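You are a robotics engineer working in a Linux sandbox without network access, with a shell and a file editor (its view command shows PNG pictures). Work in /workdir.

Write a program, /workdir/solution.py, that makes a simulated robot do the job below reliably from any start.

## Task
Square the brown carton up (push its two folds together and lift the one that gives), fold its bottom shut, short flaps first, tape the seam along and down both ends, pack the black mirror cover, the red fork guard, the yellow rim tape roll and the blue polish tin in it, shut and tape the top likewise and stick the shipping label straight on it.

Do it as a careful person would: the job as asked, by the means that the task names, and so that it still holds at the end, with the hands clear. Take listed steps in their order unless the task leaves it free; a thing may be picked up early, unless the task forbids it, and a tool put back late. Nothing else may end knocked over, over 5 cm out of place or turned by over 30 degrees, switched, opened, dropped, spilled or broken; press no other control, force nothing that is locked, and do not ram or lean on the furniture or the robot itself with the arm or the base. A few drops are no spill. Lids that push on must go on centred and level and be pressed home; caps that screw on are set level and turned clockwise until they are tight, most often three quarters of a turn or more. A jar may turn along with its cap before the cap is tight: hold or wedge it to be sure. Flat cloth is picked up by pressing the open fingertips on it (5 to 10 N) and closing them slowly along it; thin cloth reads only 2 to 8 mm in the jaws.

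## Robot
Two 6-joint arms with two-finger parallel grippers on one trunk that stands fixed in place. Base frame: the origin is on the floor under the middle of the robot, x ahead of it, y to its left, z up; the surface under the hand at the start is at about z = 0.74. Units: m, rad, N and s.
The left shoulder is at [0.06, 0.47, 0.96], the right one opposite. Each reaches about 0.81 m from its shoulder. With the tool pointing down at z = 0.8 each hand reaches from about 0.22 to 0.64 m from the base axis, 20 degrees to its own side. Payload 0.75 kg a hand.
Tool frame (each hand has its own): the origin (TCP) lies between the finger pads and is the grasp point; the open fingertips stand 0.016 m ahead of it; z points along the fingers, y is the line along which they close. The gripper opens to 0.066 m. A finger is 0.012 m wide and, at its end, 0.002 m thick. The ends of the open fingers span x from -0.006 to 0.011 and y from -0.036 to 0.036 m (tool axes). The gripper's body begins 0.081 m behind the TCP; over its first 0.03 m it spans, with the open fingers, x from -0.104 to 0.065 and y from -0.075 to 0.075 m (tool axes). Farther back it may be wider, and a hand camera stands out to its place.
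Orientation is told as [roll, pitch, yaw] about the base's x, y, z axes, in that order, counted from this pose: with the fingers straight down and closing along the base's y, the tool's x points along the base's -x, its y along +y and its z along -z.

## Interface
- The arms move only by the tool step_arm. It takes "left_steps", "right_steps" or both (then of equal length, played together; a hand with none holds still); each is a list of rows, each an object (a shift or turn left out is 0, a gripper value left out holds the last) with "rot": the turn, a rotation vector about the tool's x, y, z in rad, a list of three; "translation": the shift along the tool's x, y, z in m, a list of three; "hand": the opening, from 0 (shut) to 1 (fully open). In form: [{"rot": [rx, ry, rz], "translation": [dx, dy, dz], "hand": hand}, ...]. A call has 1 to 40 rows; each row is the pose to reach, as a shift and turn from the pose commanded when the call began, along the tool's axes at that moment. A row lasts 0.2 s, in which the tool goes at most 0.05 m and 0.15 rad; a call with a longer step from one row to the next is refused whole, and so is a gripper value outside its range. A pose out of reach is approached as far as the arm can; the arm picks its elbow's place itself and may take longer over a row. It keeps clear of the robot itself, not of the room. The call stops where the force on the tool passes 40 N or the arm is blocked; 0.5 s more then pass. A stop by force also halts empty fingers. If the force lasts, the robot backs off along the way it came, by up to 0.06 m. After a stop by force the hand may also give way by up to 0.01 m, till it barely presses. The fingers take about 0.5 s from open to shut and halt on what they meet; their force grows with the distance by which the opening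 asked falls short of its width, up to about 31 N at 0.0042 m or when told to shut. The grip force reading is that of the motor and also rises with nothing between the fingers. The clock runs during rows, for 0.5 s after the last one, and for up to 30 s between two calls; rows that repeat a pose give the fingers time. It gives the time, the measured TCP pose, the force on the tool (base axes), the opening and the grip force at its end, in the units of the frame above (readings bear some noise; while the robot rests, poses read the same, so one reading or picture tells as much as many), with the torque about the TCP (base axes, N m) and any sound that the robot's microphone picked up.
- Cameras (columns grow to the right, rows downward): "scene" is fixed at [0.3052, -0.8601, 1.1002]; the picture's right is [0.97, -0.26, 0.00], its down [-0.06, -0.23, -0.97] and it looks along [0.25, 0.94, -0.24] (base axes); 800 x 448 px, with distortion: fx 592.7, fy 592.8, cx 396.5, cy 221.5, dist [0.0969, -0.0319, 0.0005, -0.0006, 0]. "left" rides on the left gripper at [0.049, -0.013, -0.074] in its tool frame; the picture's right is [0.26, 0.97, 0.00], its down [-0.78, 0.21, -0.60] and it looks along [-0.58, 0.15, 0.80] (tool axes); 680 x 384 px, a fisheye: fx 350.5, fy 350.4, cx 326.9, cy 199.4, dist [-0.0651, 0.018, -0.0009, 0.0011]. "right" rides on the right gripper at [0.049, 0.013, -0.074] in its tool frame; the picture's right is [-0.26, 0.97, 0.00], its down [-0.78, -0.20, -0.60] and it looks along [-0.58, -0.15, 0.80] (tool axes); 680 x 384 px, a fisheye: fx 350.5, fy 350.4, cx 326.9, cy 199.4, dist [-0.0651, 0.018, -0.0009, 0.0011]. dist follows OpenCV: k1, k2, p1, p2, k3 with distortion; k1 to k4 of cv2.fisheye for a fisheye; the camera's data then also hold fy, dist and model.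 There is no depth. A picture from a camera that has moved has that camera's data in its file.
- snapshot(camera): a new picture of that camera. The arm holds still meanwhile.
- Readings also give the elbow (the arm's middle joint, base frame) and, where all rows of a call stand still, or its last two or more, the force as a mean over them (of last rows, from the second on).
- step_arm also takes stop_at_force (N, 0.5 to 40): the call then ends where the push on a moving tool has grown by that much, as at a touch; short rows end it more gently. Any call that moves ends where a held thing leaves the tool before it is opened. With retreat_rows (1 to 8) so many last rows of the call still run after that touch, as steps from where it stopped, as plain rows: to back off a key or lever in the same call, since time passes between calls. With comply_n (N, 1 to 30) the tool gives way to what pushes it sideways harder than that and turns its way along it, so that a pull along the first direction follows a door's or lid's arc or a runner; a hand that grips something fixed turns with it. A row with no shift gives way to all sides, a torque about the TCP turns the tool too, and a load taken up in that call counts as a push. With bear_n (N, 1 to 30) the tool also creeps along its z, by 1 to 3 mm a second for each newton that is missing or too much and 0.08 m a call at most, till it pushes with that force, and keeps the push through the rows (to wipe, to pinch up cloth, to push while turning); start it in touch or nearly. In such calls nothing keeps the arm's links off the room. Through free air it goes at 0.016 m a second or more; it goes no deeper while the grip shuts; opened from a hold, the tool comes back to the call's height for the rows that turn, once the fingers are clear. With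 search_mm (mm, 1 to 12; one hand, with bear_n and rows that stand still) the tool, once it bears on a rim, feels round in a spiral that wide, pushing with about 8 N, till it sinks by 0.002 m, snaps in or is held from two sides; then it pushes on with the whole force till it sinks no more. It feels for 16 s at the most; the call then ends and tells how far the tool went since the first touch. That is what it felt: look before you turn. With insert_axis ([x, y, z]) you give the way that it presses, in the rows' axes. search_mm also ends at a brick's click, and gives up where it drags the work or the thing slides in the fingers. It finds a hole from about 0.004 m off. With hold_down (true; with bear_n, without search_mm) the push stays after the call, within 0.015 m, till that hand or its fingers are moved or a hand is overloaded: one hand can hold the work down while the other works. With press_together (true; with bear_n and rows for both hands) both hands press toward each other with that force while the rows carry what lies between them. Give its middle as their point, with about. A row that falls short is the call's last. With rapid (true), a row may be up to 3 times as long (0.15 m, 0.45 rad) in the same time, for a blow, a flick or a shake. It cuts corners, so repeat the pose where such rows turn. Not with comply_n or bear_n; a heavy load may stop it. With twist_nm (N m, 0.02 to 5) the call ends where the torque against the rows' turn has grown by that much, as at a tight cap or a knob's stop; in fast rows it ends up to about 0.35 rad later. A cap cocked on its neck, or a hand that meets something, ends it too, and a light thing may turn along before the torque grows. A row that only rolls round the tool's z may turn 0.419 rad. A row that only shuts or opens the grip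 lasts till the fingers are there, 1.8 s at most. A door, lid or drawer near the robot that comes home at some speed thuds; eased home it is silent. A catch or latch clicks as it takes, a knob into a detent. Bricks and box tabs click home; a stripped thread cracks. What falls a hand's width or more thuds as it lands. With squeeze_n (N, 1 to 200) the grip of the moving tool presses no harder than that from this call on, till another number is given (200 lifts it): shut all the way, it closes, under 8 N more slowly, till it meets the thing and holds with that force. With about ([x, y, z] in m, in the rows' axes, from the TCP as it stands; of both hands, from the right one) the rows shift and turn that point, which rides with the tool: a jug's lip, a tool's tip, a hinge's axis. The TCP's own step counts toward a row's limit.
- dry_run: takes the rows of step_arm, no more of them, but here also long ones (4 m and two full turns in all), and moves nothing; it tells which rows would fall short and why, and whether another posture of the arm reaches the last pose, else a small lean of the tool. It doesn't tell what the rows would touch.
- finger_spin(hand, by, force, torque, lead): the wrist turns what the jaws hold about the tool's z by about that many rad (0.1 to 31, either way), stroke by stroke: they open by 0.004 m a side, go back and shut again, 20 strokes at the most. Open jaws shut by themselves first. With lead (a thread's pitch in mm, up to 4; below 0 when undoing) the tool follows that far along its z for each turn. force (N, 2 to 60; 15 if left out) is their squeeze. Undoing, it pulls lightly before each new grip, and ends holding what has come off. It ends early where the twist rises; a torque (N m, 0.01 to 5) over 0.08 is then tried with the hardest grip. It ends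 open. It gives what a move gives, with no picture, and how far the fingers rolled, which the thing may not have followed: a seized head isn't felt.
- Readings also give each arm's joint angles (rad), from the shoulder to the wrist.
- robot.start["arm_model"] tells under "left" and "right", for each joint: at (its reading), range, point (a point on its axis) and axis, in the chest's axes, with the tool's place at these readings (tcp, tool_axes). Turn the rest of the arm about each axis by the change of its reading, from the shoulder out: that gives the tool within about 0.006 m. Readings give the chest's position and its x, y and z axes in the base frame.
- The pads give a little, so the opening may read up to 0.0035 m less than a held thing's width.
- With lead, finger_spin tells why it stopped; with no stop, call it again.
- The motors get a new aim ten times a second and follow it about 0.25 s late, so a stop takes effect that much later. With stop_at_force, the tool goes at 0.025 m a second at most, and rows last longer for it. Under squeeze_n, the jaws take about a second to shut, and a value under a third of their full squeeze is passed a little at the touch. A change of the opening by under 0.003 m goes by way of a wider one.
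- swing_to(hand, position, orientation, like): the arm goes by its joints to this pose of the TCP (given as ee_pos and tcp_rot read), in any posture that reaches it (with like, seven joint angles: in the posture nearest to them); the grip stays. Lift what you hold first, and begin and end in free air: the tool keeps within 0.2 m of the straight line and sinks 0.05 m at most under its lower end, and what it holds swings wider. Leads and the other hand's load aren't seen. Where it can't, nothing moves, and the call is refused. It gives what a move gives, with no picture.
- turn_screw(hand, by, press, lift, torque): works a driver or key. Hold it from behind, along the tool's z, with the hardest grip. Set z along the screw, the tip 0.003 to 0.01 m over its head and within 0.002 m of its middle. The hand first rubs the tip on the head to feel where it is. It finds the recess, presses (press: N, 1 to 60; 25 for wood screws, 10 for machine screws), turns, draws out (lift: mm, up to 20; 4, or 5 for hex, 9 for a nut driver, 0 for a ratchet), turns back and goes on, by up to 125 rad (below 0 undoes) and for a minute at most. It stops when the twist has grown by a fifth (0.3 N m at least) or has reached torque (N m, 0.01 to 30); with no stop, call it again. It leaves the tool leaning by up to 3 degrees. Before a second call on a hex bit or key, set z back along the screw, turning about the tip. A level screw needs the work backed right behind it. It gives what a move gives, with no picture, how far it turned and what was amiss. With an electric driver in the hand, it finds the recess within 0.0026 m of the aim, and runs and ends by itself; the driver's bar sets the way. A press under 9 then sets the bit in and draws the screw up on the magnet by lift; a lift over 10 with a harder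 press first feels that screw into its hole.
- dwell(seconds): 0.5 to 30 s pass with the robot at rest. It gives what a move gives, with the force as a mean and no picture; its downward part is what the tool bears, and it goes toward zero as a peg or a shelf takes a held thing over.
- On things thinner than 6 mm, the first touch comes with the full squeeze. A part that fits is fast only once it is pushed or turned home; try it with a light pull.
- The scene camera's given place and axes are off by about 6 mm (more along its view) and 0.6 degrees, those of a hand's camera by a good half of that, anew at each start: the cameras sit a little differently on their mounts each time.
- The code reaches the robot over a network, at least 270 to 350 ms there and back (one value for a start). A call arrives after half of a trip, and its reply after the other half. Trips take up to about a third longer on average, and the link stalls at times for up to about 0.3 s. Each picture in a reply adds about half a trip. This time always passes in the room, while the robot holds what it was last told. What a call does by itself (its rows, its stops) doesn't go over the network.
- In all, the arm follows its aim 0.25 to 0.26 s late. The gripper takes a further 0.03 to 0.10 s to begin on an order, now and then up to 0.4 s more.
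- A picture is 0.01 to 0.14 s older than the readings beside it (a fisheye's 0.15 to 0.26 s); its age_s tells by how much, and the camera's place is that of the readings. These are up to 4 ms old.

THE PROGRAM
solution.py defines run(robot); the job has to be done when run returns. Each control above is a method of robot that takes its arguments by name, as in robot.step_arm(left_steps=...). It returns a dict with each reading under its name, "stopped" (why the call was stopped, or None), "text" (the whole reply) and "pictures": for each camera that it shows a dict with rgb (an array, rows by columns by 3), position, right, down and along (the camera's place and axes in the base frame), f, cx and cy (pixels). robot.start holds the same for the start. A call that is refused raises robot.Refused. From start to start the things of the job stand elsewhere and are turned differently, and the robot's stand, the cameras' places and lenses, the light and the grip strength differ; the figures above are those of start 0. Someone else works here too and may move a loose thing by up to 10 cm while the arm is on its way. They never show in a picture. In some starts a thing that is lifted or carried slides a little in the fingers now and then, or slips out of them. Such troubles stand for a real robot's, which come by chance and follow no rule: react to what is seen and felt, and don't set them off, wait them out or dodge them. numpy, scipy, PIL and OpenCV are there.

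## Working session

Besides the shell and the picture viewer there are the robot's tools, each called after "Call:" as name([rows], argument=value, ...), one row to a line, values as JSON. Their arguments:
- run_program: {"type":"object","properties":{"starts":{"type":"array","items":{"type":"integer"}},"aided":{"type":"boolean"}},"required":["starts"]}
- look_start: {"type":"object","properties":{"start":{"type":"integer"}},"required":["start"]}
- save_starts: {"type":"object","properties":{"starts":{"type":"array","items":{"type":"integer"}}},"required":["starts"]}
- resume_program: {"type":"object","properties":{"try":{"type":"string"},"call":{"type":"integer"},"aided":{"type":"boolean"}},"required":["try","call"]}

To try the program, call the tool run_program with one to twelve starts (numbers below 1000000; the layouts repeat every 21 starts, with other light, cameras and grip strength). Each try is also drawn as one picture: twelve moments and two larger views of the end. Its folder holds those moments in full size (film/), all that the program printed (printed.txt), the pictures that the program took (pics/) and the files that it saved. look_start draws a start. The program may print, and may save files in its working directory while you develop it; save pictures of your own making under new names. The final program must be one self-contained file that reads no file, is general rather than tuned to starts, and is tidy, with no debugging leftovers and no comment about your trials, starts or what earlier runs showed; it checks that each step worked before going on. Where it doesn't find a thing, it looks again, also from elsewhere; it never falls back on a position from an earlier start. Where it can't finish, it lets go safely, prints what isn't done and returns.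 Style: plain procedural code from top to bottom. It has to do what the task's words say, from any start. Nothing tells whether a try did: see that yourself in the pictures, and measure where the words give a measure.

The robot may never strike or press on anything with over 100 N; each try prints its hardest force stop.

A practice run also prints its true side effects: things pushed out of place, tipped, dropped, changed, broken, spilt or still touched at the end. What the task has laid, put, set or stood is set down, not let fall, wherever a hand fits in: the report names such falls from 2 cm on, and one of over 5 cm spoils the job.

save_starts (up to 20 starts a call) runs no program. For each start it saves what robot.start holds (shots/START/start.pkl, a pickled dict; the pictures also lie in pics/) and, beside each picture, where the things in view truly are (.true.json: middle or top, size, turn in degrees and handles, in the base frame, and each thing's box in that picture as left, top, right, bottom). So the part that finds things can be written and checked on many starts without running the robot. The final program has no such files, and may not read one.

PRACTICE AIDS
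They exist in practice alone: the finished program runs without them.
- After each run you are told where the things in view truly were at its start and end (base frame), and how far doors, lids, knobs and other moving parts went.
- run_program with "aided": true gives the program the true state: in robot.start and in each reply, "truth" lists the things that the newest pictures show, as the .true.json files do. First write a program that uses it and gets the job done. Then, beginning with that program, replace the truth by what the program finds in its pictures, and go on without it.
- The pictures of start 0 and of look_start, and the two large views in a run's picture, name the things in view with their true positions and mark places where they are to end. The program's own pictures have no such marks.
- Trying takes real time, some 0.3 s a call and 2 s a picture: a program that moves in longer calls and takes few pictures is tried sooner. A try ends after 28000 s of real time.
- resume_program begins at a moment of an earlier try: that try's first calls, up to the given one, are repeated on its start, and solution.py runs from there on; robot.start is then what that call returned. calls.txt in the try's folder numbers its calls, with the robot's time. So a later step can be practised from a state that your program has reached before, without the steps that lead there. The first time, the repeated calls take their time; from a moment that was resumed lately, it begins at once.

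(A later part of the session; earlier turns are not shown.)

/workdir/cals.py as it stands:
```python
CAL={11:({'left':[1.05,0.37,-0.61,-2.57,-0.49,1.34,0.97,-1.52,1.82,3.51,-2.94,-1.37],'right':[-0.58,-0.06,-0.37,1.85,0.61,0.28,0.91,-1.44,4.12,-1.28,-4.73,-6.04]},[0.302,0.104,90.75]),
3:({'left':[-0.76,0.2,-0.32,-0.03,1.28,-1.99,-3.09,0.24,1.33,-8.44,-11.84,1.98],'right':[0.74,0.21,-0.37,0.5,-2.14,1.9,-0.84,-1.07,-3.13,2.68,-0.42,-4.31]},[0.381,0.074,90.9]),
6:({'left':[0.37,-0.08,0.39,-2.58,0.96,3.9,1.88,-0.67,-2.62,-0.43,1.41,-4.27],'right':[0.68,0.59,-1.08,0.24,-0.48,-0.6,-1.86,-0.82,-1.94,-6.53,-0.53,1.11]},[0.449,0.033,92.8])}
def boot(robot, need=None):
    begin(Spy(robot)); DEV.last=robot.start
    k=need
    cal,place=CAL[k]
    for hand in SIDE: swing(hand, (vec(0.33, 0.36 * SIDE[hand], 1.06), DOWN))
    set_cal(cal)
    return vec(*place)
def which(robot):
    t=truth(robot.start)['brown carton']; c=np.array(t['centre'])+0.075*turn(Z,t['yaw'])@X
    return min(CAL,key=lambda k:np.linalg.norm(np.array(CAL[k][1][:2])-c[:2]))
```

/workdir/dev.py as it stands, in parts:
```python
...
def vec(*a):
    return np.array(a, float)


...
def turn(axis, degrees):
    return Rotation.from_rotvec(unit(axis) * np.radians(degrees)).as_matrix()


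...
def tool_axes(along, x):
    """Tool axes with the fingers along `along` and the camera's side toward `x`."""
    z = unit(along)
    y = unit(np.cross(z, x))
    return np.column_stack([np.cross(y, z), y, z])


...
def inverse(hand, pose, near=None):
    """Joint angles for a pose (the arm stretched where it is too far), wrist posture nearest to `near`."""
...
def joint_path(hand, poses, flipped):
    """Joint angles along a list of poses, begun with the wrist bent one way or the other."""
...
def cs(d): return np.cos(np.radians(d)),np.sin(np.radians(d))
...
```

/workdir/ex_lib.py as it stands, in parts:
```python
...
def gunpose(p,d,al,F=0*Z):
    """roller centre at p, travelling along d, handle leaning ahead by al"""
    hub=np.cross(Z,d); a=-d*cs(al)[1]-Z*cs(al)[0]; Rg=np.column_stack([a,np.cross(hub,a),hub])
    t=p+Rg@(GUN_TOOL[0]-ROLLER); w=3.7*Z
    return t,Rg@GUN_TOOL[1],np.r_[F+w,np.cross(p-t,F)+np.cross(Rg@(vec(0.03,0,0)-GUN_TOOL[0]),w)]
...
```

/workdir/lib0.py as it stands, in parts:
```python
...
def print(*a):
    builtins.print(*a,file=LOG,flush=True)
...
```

```bash
cd /workdir; cat > t12.py <<'EOF'
from dev import *
import glob
exec(open('cals.py').read())
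h='right'; o0=np.radians(CAL[3][0][h][:6]); D=[]
for f in sorted(glob.glob('runs/029*/view*.pkl'))[2:]+sorted(glob.glob('runs/030*/view*.pkl')):
    d=pickle.load(open(f,'rb')); t=[t for t in d['truth'] if 'gun' in t['name']]
    if t:
        p,R=d['hands'][h]; c=np.array(t[0]['centre']); hd=np.array(t[0]['handles'][0])
        print(f[5:],inverse(h,(p,R)).round(2),'c',(R.T@(c-p)*1000).round(),'h',(R.T@(hd-p)*1000).round(),'len',np.linalg.norm(c-hd).round(4),t[0]['size'])
EOF
python3 t12.py
```

```text
029_start3/view010.pkl [ 0.6   0.37  2.25 -0.09  0.45 -2.64] c [ 35. -14.  -6.] h [-58.   4. -14.] len 0.0953 [0.307, 0.125, 0.058]
029_start3/view011.pkl [ 0.6   0.37  2.25 -0.09  0.45 -2.64] c [ 35. -14.  -6.] h [-58.   4. -14.] len 0.0953 [0.307, 0.125, 0.058]
029_start3/view014.pkl [ 0.6   0.31  2.24 -0.07  0.52 -2.66] c [ 38. -13.  -2.] h [-55.   2. -19.] len 0.0951 [0.307, 0.125, 0.058]
029_start3/view017.pkl [ 0.6   0.25  2.24 -0.06  0.59 -2.67] c [ 38. -13.   0.] h [-54.   2. -22.] len 0.0954 [0.307, 0.125, 0.058]
029_start3/view020.pkl [ 0.6   0.17  2.22 -0.05  0.69 -2.68] c [ 39. -13.   4.] h [-51.   3. -26.] len 0.0955 [0.307, 0.125, 0.058]
029_start3/view023.pkl [ 0.6   0.09  2.19 -0.05  0.79 -2.69] c [ 38. -13.   5.] h [-50.   3. -26.] len 0.0951 [0.307, 0.125, 0.058]
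029_start3/view026.pkl [ 0.6  -0.01  2.12 -0.04  0.97 -2.7 ] c [ 39. -13.   5.] h [-49.   3. -27.] len 0.0954 [0.307, 0.125, 0.058]
029_start3/view029.pkl [ 0.6  -0.08  2.01 -0.04  1.14 -2.71] c [ 39. -13.   6.] h [-49.   3. -28.] len 0.0957 [0.307, 0.125, 0.058]
029_start3/view031.pkl [ 0.6  -0.08  2.01 -0.04  1.14 -2.71] c [ 39. -13.   6.] h [-48.   3. -28.] len 0.0948 [0.307, 0.125, 0.058]
030_start3/view001.pkl [ 0.6  -0.08  2.01 -0.04  1.15 -2.71] c [ 39. -13.   6.] h [-49.   4. -28.] len 0.095 [0.307, 0.125, 0.058]
030_start3/view003.pkl [ 0.2   0.17  1.4   1.18  1.05 -1.39] c [ 48. -15.  -1.] h [-38.   2. -37.] len 0.0951 [0.307, 0.125, 0.058]
030_start3/view009.pkl [ 0.48  0.38  1.33  1.2   0.73 -1.42] c [ 48. -17.  -1.] h [-38.  -1. -36.] len 0.0942 [0.307, 0.125, 0.058]
030_start3/view011.pkl [ 0.48  0.38  1.33  1.2   0.73 -1.42] c [ 49. -17.  -1.] h [-38.  -1. -36.] len 0.0952 [0.307, 0.125, 0.058]
030_start3/view013.pkl [ 0.53  0.34  1.48  1.32  0.65 -1.55] c [ 49. -17.  -0.] h [-38.  -0. -37.] len 0.0951 [0.307, 0.125, 0.058]
030_start3/view015.pkl [ 0.53  0.34  1.48  1.32  0.65 -1.55] c [ 49. -16.  -0.] h [-38.  -0. -37.] len 0.0949 [0.307, 0.125, 0.058]
030_start3/view017.pkl [ 0.56  0.32  1.49  1.3   0.64 -1.55] c [ 48. -18.   0.] h [-38.   1. -36.] len 0.0949 [0.307, 0.125, 0.058]
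030_start3/view019.pkl [ 0.56  0.32  1.49  1.3   0.64 -1.55] c [ 48. -17.  -0.] h [-38.   1. -36.] len 0.0947 [0.307, 0.125, 0.058]
030_start3/view021.pkl [ 0.57  0.29  1.44  1.2   0.67 -1.42] c [ 48. -17.  -0.] h [-38.   1. -36.] len 0.0956 [0.307, 0.125, 0.058]
030_start3/view023.pkl [ 0.57  0.29  1.44  1.2   0.67 -1.42] c [ 47. -17.  -0.] h [-38.   2. -37.] len 0.0949 [0.307, 0.125, 0.058]
030_start3/view025.pkl [ 0.58  0.28  1.37  1.09  0.72 -1.27] c [ 48. -18.   0.] h [-38.   1. -36.] len 0.0952 [0.307, 0.125, 0.058]
030_start3/view027.pkl [ 0.58  0.28  1.37  1.09  0.72 -1.27] c [ 47. -18.   0.] h [-39.   1. -36.] len 0.0952 [0.307, 0.125, 0.058]
030_start3/view029.pkl [ 0.57  0.26  1.38  1.05  0.71 -1.22] c [ 49. -17.   1.] h [-37.   0. -36.] len 0.0951 [0.307, 0.125, 0.058]
030_start3/view031.pkl [ 0.57  0.26  1.38  1.05  0.71 -1.22] c [ 49. -18.  -0.] h [-37.   1. -36.] len 0.0953 [0.307, 0.125, 0.058]
030_start3/view033.pkl [ 0.7   0.13  1.55  1.01  0.54 -1.24] c [ 49. -17.   1.] h [-37.   1. -35.] len 0.0953 [0.307, 0.125, 0.058]
030_start3/view035.pkl [ 0.7   0.13  1.55  1.01  0.54 -1.24] c [ 49. -17.   1.] h [-37.   1. -35.] len 0.0953 [0.307, 0.125, 0.058]
030_start3/view037.pkl [ 0.85  0.04  1.68  0.88  0.37 -1.16] c [ 48. -17.   2.] h [-38.   0. -34.] len 0.0949 [0.307, 0.125, 0.058]
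030_start3/view039.pkl [ 0.85  0.04  1.68  0.88  0.37 -1.16] c [ 48. -17.   2.] h [-38.   0. -34.] len 0.0949 [0.307, 0.125, 0.058]
```

```bash
cd /workdir
cat > t10.py <<'EOF'
from dev import *
exec(open('ex_lib.py').read())
ROLLER=vec(0.1415,-0.049,0)
def path(c,hd,zt,a0,a1):
    d=turn(Z,hd)@X; c=vec(c[0],c[1],zt)
    return [gunpose(c-d*0.14+0.02*Z,d,a0),gunpose(c-d*0.12-0.06*Z,d,a0),gunpose(c-d*0.115+0.012*Z,d,a0),gunpose(c+0.012*Z,d,a0+15),gunpose(c+d*0.115+0.01*Z,d,a1),gunpose(c+d*0.12-0.06*Z,d,a1),gunpose(c+d*0.12-0.06*Z,d,20),gunpose(c+d*0.15+0.03*Z,d,20)]
for name,sg,el in (('cam nose',1,55),('cam nose',1,70),('cam tail',-1,52)):
  GUN_TOOL=(vec(-0.042,-0.018,-0.008),tool_axes(vec(cs(el)[0],0,-cs(el)[1]),sg*X))
  for zt in (0.92,0.848):
    print(name,el,zt)
    for c in ((0.36,0),(0.39,-0.02),(0.39,0.03)):
        out=[]
        for hd in range(130,201,10):
            P=path(c,hd,zt,0,50); best=max((np.array(joint_path('right',P,f)) for f in (0,1)),key=lambda p:min(map(joint_room,p)))
            out.append('%5.2f/%.2f'%(min(map(joint_room,best)),np.abs(best[:,4]).min()))
        print(c,' '.join(out))
print(list(range(130,201,10)))
for sg,el in ((1,60),(-1,52)):
  GUN_TOOL=(vec(-0.042,-0.018,-0.008),tool_axes(vec(cs(el)[0],0,-cs(el)[1]),sg*X))
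  for hd in (160,180): print(np.array(joint_path('right',path((0.39,0),hd,0.92,0,50),0))[::2].round(2))
EOF
python3 t10.py
```

```text
cam nose 55 0.92
(0.36, 0) -0.13/0.30  0.32/0.37  0.58/0.53  0.65/0.45  0.24/0.26 -0.13/0.12 -0.13/0.09 -0.13/0.08
(0.39, -0.02) -0.13/0.31  0.44/0.42  0.66/0.53  0.52/0.38 -0.13/0.22 -0.13/0.08 -0.13/0.06 -0.13/0.23
(0.39, 0.03) -0.13/0.35 -0.13/0.42  0.48/0.58  0.22/0.44 -0.13/0.27 -0.13/0.12 -2.73/0.07 -0.13/0.16
cam nose 55 0.848
(0.36, 0) -0.13/0.08  0.25/0.20  0.48/0.32  0.66/0.27  0.55/0.15  0.07/0.08 -0.13/0.13 -0.13/0.31
(0.39, -0.02) -0.13/0.09  0.35/0.27  0.55/0.30  0.65/0.23  0.46/0.07 -0.13/0.03 -0.13/0.19 -0.13/0.38
(0.39, 0.03) -0.13/0.14  0.09/0.24  0.39/0.37  0.55/0.30  0.01/0.11 -0.13/0.04 -0.13/0.14 -0.13/0.34
cam nose 70 0.92
(0.36, 0)  0.22/0.02  0.48/0.11  0.67/0.11  0.79/0.06  0.25/0.05  0.15/0.18 -0.13/0.31 -0.13/0.55
(0.39, -0.02)  0.19/0.04  0.55/0.12  0.73/0.10  0.66/0.02  0.50/0.06 -0.13/0.23 -0.13/0.37 -0.13/0.68
(0.39, 0.03) -0.13/0.04  0.37/0.16  0.59/0.16  0.64/0.09  0.18/0.01 -0.13/0.18 -0.13/0.34 -0.13/0.60
cam nose 70 0.848
(0.36, 0)  0.13/0.12  0.37/0.12  0.54/0.12  0.68/0.18  0.56/0.16  0.41/0.23 -0.13/0.49 -0.13/0.74
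(0.39, -0.02)  0.23/0.13  0.43/0.13  0.59/0.13  0.64/0.20  0.51/0.14  0.31/0.32 -0.13/0.60 -0.13/0.82
(0.39, 0.03) -0.16/0.07  0.26/0.07  0.46/0.06  0.56/0.13  0.42/0.11 -0.13/0.26 -0.13/0.53 -0.13/0.75
cam tail 52 0.92
(0.36, 0) -0.96/0.38 -0.94/0.45 -0.92/0.59 -0.99/0.52 -1.11/0.35 -1.24/0.21 -2.38/0.09 -1.94/0.03
(0.39, -0.02) -0.96/0.39 -0.92/0.49 -0.94/0.62 -1.03/0.45 -1.15/0.30 -1.31/0.16 -5.34/0.03 -0.13/0.15
(0.39, 0.03) -0.78/0.43 -0.81/0.51 -0.80/0.65 -0.90/0.52 -1.04/0.36 -1.22/0.20 -2.30/0.02 -0.13/0.08
cam tail 52 0.848
(0.36, 0) -1.15/0.16 -1.17/0.25 -1.18/0.40 -1.27/0.35 -1.43/0.19 -2.95/0.05 -2.14/0.06 -0.18/0.22
(0.39, -0.02) -1.16/0.17 -1.16/0.32 -1.20/0.39 -1.32/0.31 -1.51/0.11 -2.81/0.06 -0.86/0.11 -0.13/0.29
(0.39, 0.03) -0.99/0.22 -1.02/0.31 -1.04/0.46 -1.16/0.38 -1.36/0.17 -2.77/0.03 -0.96/0.05 -0.13/0.26
[130, 140, 150, 160, 170, 180, 190, 200]
[[ 0.53  0.55  0.9   0.76  0.93 -0.91]
 [ 0.56  0.5   1.24  0.95  0.71 -1.19]
 [ 0.57  0.47  1.05  0.78  0.84 -0.94]
 [ 0.71  0.31  1.31  0.69  0.64 -0.94]
 [ 0.87  0.2   1.47  0.46  0.47 -0.77]
 [ 1.05  0.13  1.59 -0.07  0.34 -0.32]
 [ 1.25  0.13  1.66 -0.87  0.37  0.38]
 [ 1.44  0.18  1.68 -1.28  0.56  0.71]
 [ 1.62  0.27  1.63 -1.44  0.77  0.77]
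 [ 1.63  0.37  1.73 -1.64  0.77  1.06]
 [ 1.52  0.28  1.76 -1.54  0.58  1.08]
 [ 1.39  0.2   1.77 -1.32  0.38  0.98]
 [ 1.36  0.14  1.66 -0.81  0.41  0.53]]
[[ 0.55  0.95  0.2   0.86  1.36 -0.92]
 [ 0.57  0.91  0.51  0.91  1.18 -1.13]
 [ 0.57  0.95  0.2   0.84  1.35 -0.91]
 [ 0.65  0.54  0.94  0.88  1.03 -1.2 ]
 [ 0.75  0.3   1.32  0.89  0.81 -1.33]
 [ 0.89  0.12  1.6   0.87  0.57 -1.43]
 [ 1.06 -0.    1.83  0.8   0.28 -1.46]
 [ 1.28 -0.08  1.99 -0.89  0.07  0.15]
 [ 1.51 -0.08  2.1  -1.83  0.35  1.02]
 [ 1.53  0.05  2.21 -2.31  0.49  1.55]
 [ 1.37  0.    2.15 -2.48  0.21  1.81]
 [ 1.21 -0.    2.04 -1.56 -0.1   1.  ]
 [ 1.18 -0.06  1.9  -2.46 -0.28  1.99]]
[[ 0.55  0.65  0.65  0.57  1.13  2.42]
 [ 0.58  0.54  1.1   0.69  0.83  2.21]
 [ 0.59  0.54  0.85  0.57  1.02  2.4 ]
 [ 0.73  0.36  1.16  0.45  0.81  2.43]
 [ 0.89  0.24  1.34  0.22  0.66  2.6 ]
 [ 1.08  0.17  1.46 -0.18  0.56  2.93]
 [ 1.28  0.17  1.54 -0.7   0.58  3.36]
 [ 1.47  0.22  1.55 -1.06  0.73  3.64]
 [ 1.64  0.33  1.49 -1.25  0.92  3.73]
 [ 1.65  0.41  1.6  -1.4   0.88  3.98]
 [ 1.54  0.31  1.65 -1.23  0.7   3.94]
 [ 1.41  0.23  1.65 -0.94  0.53  3.75]
 [ 1.37  0.18  1.53 -0.61  0.61  3.47]]
[[ 0.57  0.93  0.2   0.73  1.45  2.27]
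 [ 0.59  1.03  0.2   0.73  1.36  2.21]
 [ 0.59  0.92  0.2   0.72  1.44  2.29]
 [ 0.68  0.6   0.76  0.68  1.16  2.12]
 [ 0.79  0.33  1.2   0.64  0.9   2.04]
 [ 0.93  0.14  1.51  0.53  0.65  2.05]
 [ 1.11  0.01  1.75  0.19  0.39  2.29]
 [ 1.33 -0.06  1.91 -0.75  0.3   3.17]
 [ 1.57 -0.06  2.01 -1.42  0.5   3.79]
 [ 1.59  0.06  2.14 -1.84  0.53  4.28]
 [ 1.42  0.01  2.07 -1.48  0.26  3.99]
 [ 1.25  0.    1.96 -0.06  0.19  2.65]
 [ 1.21 -0.04  1.81  0.19  0.43  2.48]]
```

```bash
cd /workdir && ls && cat src/a_base.py
```

```text
__pycache__
cals.py
dev.py
ex_lib.py
exp.py
exp_sq.py
exp_tape1.py
kin.py
last.py
lay.py
lg
lib0.py
mk
mont.py
ortho.py
pics
runs
sc.py
shots
solution.py
src
start0
t1.py
t10.py
t11.py
t12.py
t2.py
t3.py
t4.py
t5.py
t6.py
t7.py
t8.py
t9.py
tmp
vis0.py
from types import SimpleNamespace

import cv2
import numpy as np
from scipy.optimize import least_squares
from scipy.spatial.transform import Rotation

X, Y, Z = np.eye(3)
SIDE = {"left": 1, "right": -1}
TABLE = 0.74
DOWN = np.diag([-1.0, 1.0, -1.0])        # tool axes with the fingers straight down
JOINT_RANGE = np.array([[-3.0, 3.0], [-1.78, 1.19], [0.33, 3.07], [-3.0, 3.0], [-1.8, 2.16], [-3.0, 3.0]])
FRICTION = np.radians([0.25, 0.48, 0.47, 0.12, 0.11, 0.28])     # how far each joint trails its command
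STIFFNESS = np.array([66.0, 220.0, 195.0, 45.0, 80.0, 8.0])     # N m per rad
SAG = np.array([0.0, 6.8, 6.0, 2.0, 2.0, 0.0])                  # N at the tool that each joint's servo does not carry

state = SimpleNamespace()


class Trouble(Exception):
    """A step that did not work and cannot be mended."""


# ---------------------------------------------------------------- geometry

def vec(*a):
    return np.array(a, float)


def unit(v):
    return np.asarray(v, float) / np.linalg.norm(v)


def turn(axis, degrees):
    return Rotation.from_rotvec(unit(axis) * np.radians(degrees)).as_matrix()


def rotvec(R):
    return Rotation.from_matrix(R).as_rotvec()


def from_rotvec(v):
    return Rotation.from_rotvec(v).as_matrix()


def heading(v):
    return np.degrees(np.arctan2(v[1], v[0]))


def wrap(degrees, period=360):
    return (degrees + period / 2) % period - period / 2


def tool_axes(along, x):
    """Tool axes with the fingers along `along` and the camera's side toward `x`."""
    z = unit(along)
    y = unit(np.cross(z, x))
    return np.column_stack([np.cross(y, z), y, z])


def between(a, b, t):
    return a[0] + (b[0] - a[0]) * t, a[1] @ from_rotvec(rotvec(a[1].T @ b[1]) * t)


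def placed(point, R, target):
    """The tool pose with axes R that has `point` (tool frame) at `target`."""
    return target - R @ point, R


def shifted(pose, by):
    return pose[0] + by, pose[1]


# ---------------------------------------------------------------- kinematics

def spin_z(a):
    return np.array([[np.cos(a), -np.sin(a), 0], [np.sin(a), np.cos(a), 0], [0, 0, 1]])


def spin_y(a):
    return np.array([[np.cos(a), 0, np.sin(a)], [0, 1, 0], [-np.sin(a), 0, np.cos(a)]])


def forward(hand, q):
    s = SIDE[hand]
    R = spin_z(-s * q[0]) @ spin_y(q[1])
    p = vec(0.06, 0.47 * s, 0.96) + R @ vec(0.0595, 0, 0.3)
    R = R @ spin_y(q[2])
    p = p + 0.3 * R[:, 2]
    R = R @ spin_z(-s * q[3]) @ spin_y(q[4]) @ spin_z(-s * q[5])
    return p + 0.1997 * R[:, 2], R


def inverse(hand, pose, near=None):
    """Joint angles for a pose (the arm stretched where it is too far), wrist posture nearest to `near`."""
    p, R = pose
    s = SIDE[hand]
    w = p - 0.1997 * R[:, 2] - vec(0.06, 0.47 * s, 0.96)
    waist, out = np.arctan2(w[1], w[0]), np.hypot(w[0], w[1])
    upper, crank = np.hypot(0.0595, 0.3), np.arctan2(0.0595, 0.3)
    bend = np.arccos(np.clip((w @ w - upper ** 2 - 0.09) / (0.6 * upper), -1, 1))
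    shoulder = np.arctan2(out, w[2]) - np.arctan2(0.3 * np.sin(bend), upper + 0.3 * np.cos(bend)) - crank
    M = (spin_z(waist) @ spin_y(shoulder + bend + crank)).T @ R
    q = vec(-s * waist, shoulder, bend + crank, -s * np.arctan2(M[1, 2], M[0, 2]),
            np.arccos(np.clip(M[2, 2], -1, 1)), -s * np.arctan2(M[2, 1], -M[2, 0]))
    if near is None:
        return q
    options = [q, q * vec(1, 1, 1, 1, -1, 1) + vec(0, 0, 0, np.pi, 0, np.pi)]
    options = [near + wrap(o - near, 2 * np.pi) for o in options]
    return min(options, key=lambda o: np.abs(o - near).sum())


def strain(hand, q, push):
    """How far the command must lead each joint to carry the arm and to exert this force and torque."""
    p, R = forward(hand, q)
    moved = [forward(hand, q + 1e-5 * e) for e in np.eye(6)]
    levers = np.array([[*(a - p), *(B @ R.T)[[2, 0, 1], [1, 2, 0]]] for a, B in moved]) / 1e-5
    return (levers @ push + levers[:, 2] * SAG) / STIFFNESS


def wrench(push=()):
    """A force, or a force and a torque, as six numbers."""
    return np.r_[push, np.zeros(6)][:6]


def joint_room(q):
    """How far the joints are from their ends; below 0 the pose is out of reach."""
    return min((q - JOINT_RANGE[:, 0]).min(), (JOINT_RANGE[:, 1] - q).min())


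# ---------------------------------------------------------------- motion

def read_joints(hand):
    reply = state.reply
    pose = np.array(reply[hand + "_ee_pos"]), Rotation.from_euler("xyz", reply[hand + "_tcp_rot"]).as_matrix() @ DOWN
    return inverse(hand, pose, np.delete(np.array(reply[hand + "_joint angles"]), 2))


def where(hand):
    """The true pose of a hand."""
    return forward(hand, read_joints(hand) + state.arm[hand].offset)


def aim(hand):
    """The true pose that a hand was last sent to."""
    return forward(hand, state.arm[hand].target)


def width(hand):
    return state.reply[hand + "_width"]


def begin(robot):
    state.robot, state.reply, state.white = robot, robot.start, {}
    state.arm = {hand: SimpleNamespace(offset=np.zeros(6), mount=np.zeros(6)) for hand in SIDE}
    for hand in SIDE:
        take_stock(hand)


def take_stock(hand):
    """Take the place where the arm has come to rest as its aim and its command."""
    arm = state.arm[hand]
    arm.command = forward(hand, read_joints(hand))
    arm.target = read_joints(hand) + arm.offset
    arm.strain, arm.way, arm.push = np.zeros((3, 6))


def lead(hand, pose, push, near=None):
    """The command that brings the soft joints to a true pose, pushing with a force there."""
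    arm = state.arm[hand]
    q = inverse(hand, pose, near)
    bend = strain(hand, q, push)
    arm.way = np.clip(arm.way + (q + bend - arm.target - arm.strain) / np.radians(0.12), -1, 1)
    arm.target, arm.strain, arm.push = q, bend, push
    return q + bend - arm.offset + FRICTION * arm.way


def joint_path(hand, poses, flipped):
    """Joint angles along a list of poses, begun with the wrist bent one way or the other."""
    q = inverse(hand, poses[0][:2])
    if flipped:
        q = wrap(q * vec(1, 1, 1, 1, -1, 1) + vec(0, 0, 0, np.pi, 0, np.pi), 2 * np.pi)
    path = [q]
    for a, b in zip(poses, poses[1:]):
        parts = 1 + int(np.linalg.norm(rotvec(a[1].T @ b[1])) / 0.2 + np.linalg.norm(b[0] - a[0]) / 0.06)
        for t in np.linspace(0, 1, parts + 1)[1:]:
            path.append(inverse(hand, between(a, b, t), path[-1]))
    return path


def room(hand, poses):
    """The least room that the joints have along a list of poses, and the posture to begin it in."""
    paths = [joint_path(hand, poses, flipped) for flipped in (False, True)]
    return max(((min(0.3, *map(joint_room, path)), path[0]) for path in paths), key=lambda found: found[0])


def swing(hand, *poses):
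    """Go by the joints through free air to the first pose, in a posture that suits the others; this sets the command afresh."""
    q = lead(hand, poses[0][:2], wrench(*poses[0][2:]), room(hand, poses)[1])
    state.arm[hand].command = p, R = forward(hand, q)
    state.reply = state.robot.swing_to(hand=hand, position=p.tolist(), like=np.insert(q, 2, 0.0).tolist(),
                                       orientation=Rotation.from_matrix(R @ DOWN).as_euler("xyz").tolist())


def play(commands, grip, options):
    """Send commanded poses as rows. Returns False where the robot stopped short of them."""
    for first in range(0, len(next(iter(commands.values()))), 40):
        steps = {}
        for hand, poses in commands.items():
            p0, R0 = state.arm[hand].command
            opening = {"hand": grip[hand]} if hand in grip else {}
            steps[hand + "_steps"] = [dict(rot=rotvec(R0.T @ R).tolist(), translation=(R0.T @ (p - p0)).tolist(), **opening)
                                      for p, R in poses[first:first + 40]]
            state.arm[hand].command = poses[first:first + 40][-1]
        state.reply = state.robot.step_arm(**steps, **options)
        if state.reply["stopped"] or "out of reach" in state.reply["text"]:
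            for hand in commands:
                take_stock(hand)
            return False
    return True


def go(ways, grip=None, pace=0.03, rest=0, **options):
    """Lead the hands side by side through lists of true poses, at `pace` metres a row.

    A pose may have a third member, the force with which the tool is to push there."""
    ways = {hand: [(*aim(hand), state.arm[hand].push)] + [(*pose[:2], wrench(*pose[2:])) for pose in way] for hand, way in ways.items()}
    commands = {hand: [] for hand in ways}
    for k in range(1, len(next(iter(ways.values())))):
        legs = {hand: way[k - 1:k + 1] for hand, way in ways.items()}
        rows = max(max((np.linalg.norm(b[0] - a[0]) + 0.002 * np.linalg.norm((b[2] - a[2])[:3])) / pace,
                       np.linalg.norm(rotvec(a[1].T @ b[1])) / min(0.11, 6 * pace)) for a, b in legs.values())
        for t in np.linspace(0, 1, max(1, int(np.ceil(rows - 1e-6))) + 1)[1:]:
            steps = {hand: (commands[hand][-1] if commands[hand] else state.arm[hand].command,
                            forward(hand, lead(hand, between(a, b, t), a[2] + (b[2] - a[2]) * t, state.arm[hand].target)))
                     for hand, (a, b) in legs.items()}
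            parts = 1 + int(max(max(np.linalg.norm(b[0] - a[0]) / 0.048, np.linalg.norm(rotvec(a[1].T @ b[1])) / 0.145)
                                for a, b in steps.values()))
            for hand, (a, b) in steps.items():
                commands[hand] += [between(a, b, (i + 1) / parts) for i in range(parts)]
    return play({hand: poses + poses[-1:] * rest for hand, poses in commands.items()}, grip or {}, options)


def move(hand, *poses, grip=None, **options):
    return go({hand: list(poses)}, None if grip is None else {hand: grip}, **options)


def set_grip(hand, opening, **options):
    return play({hand: [state.arm[hand].command]}, {hand: opening}, options)
```

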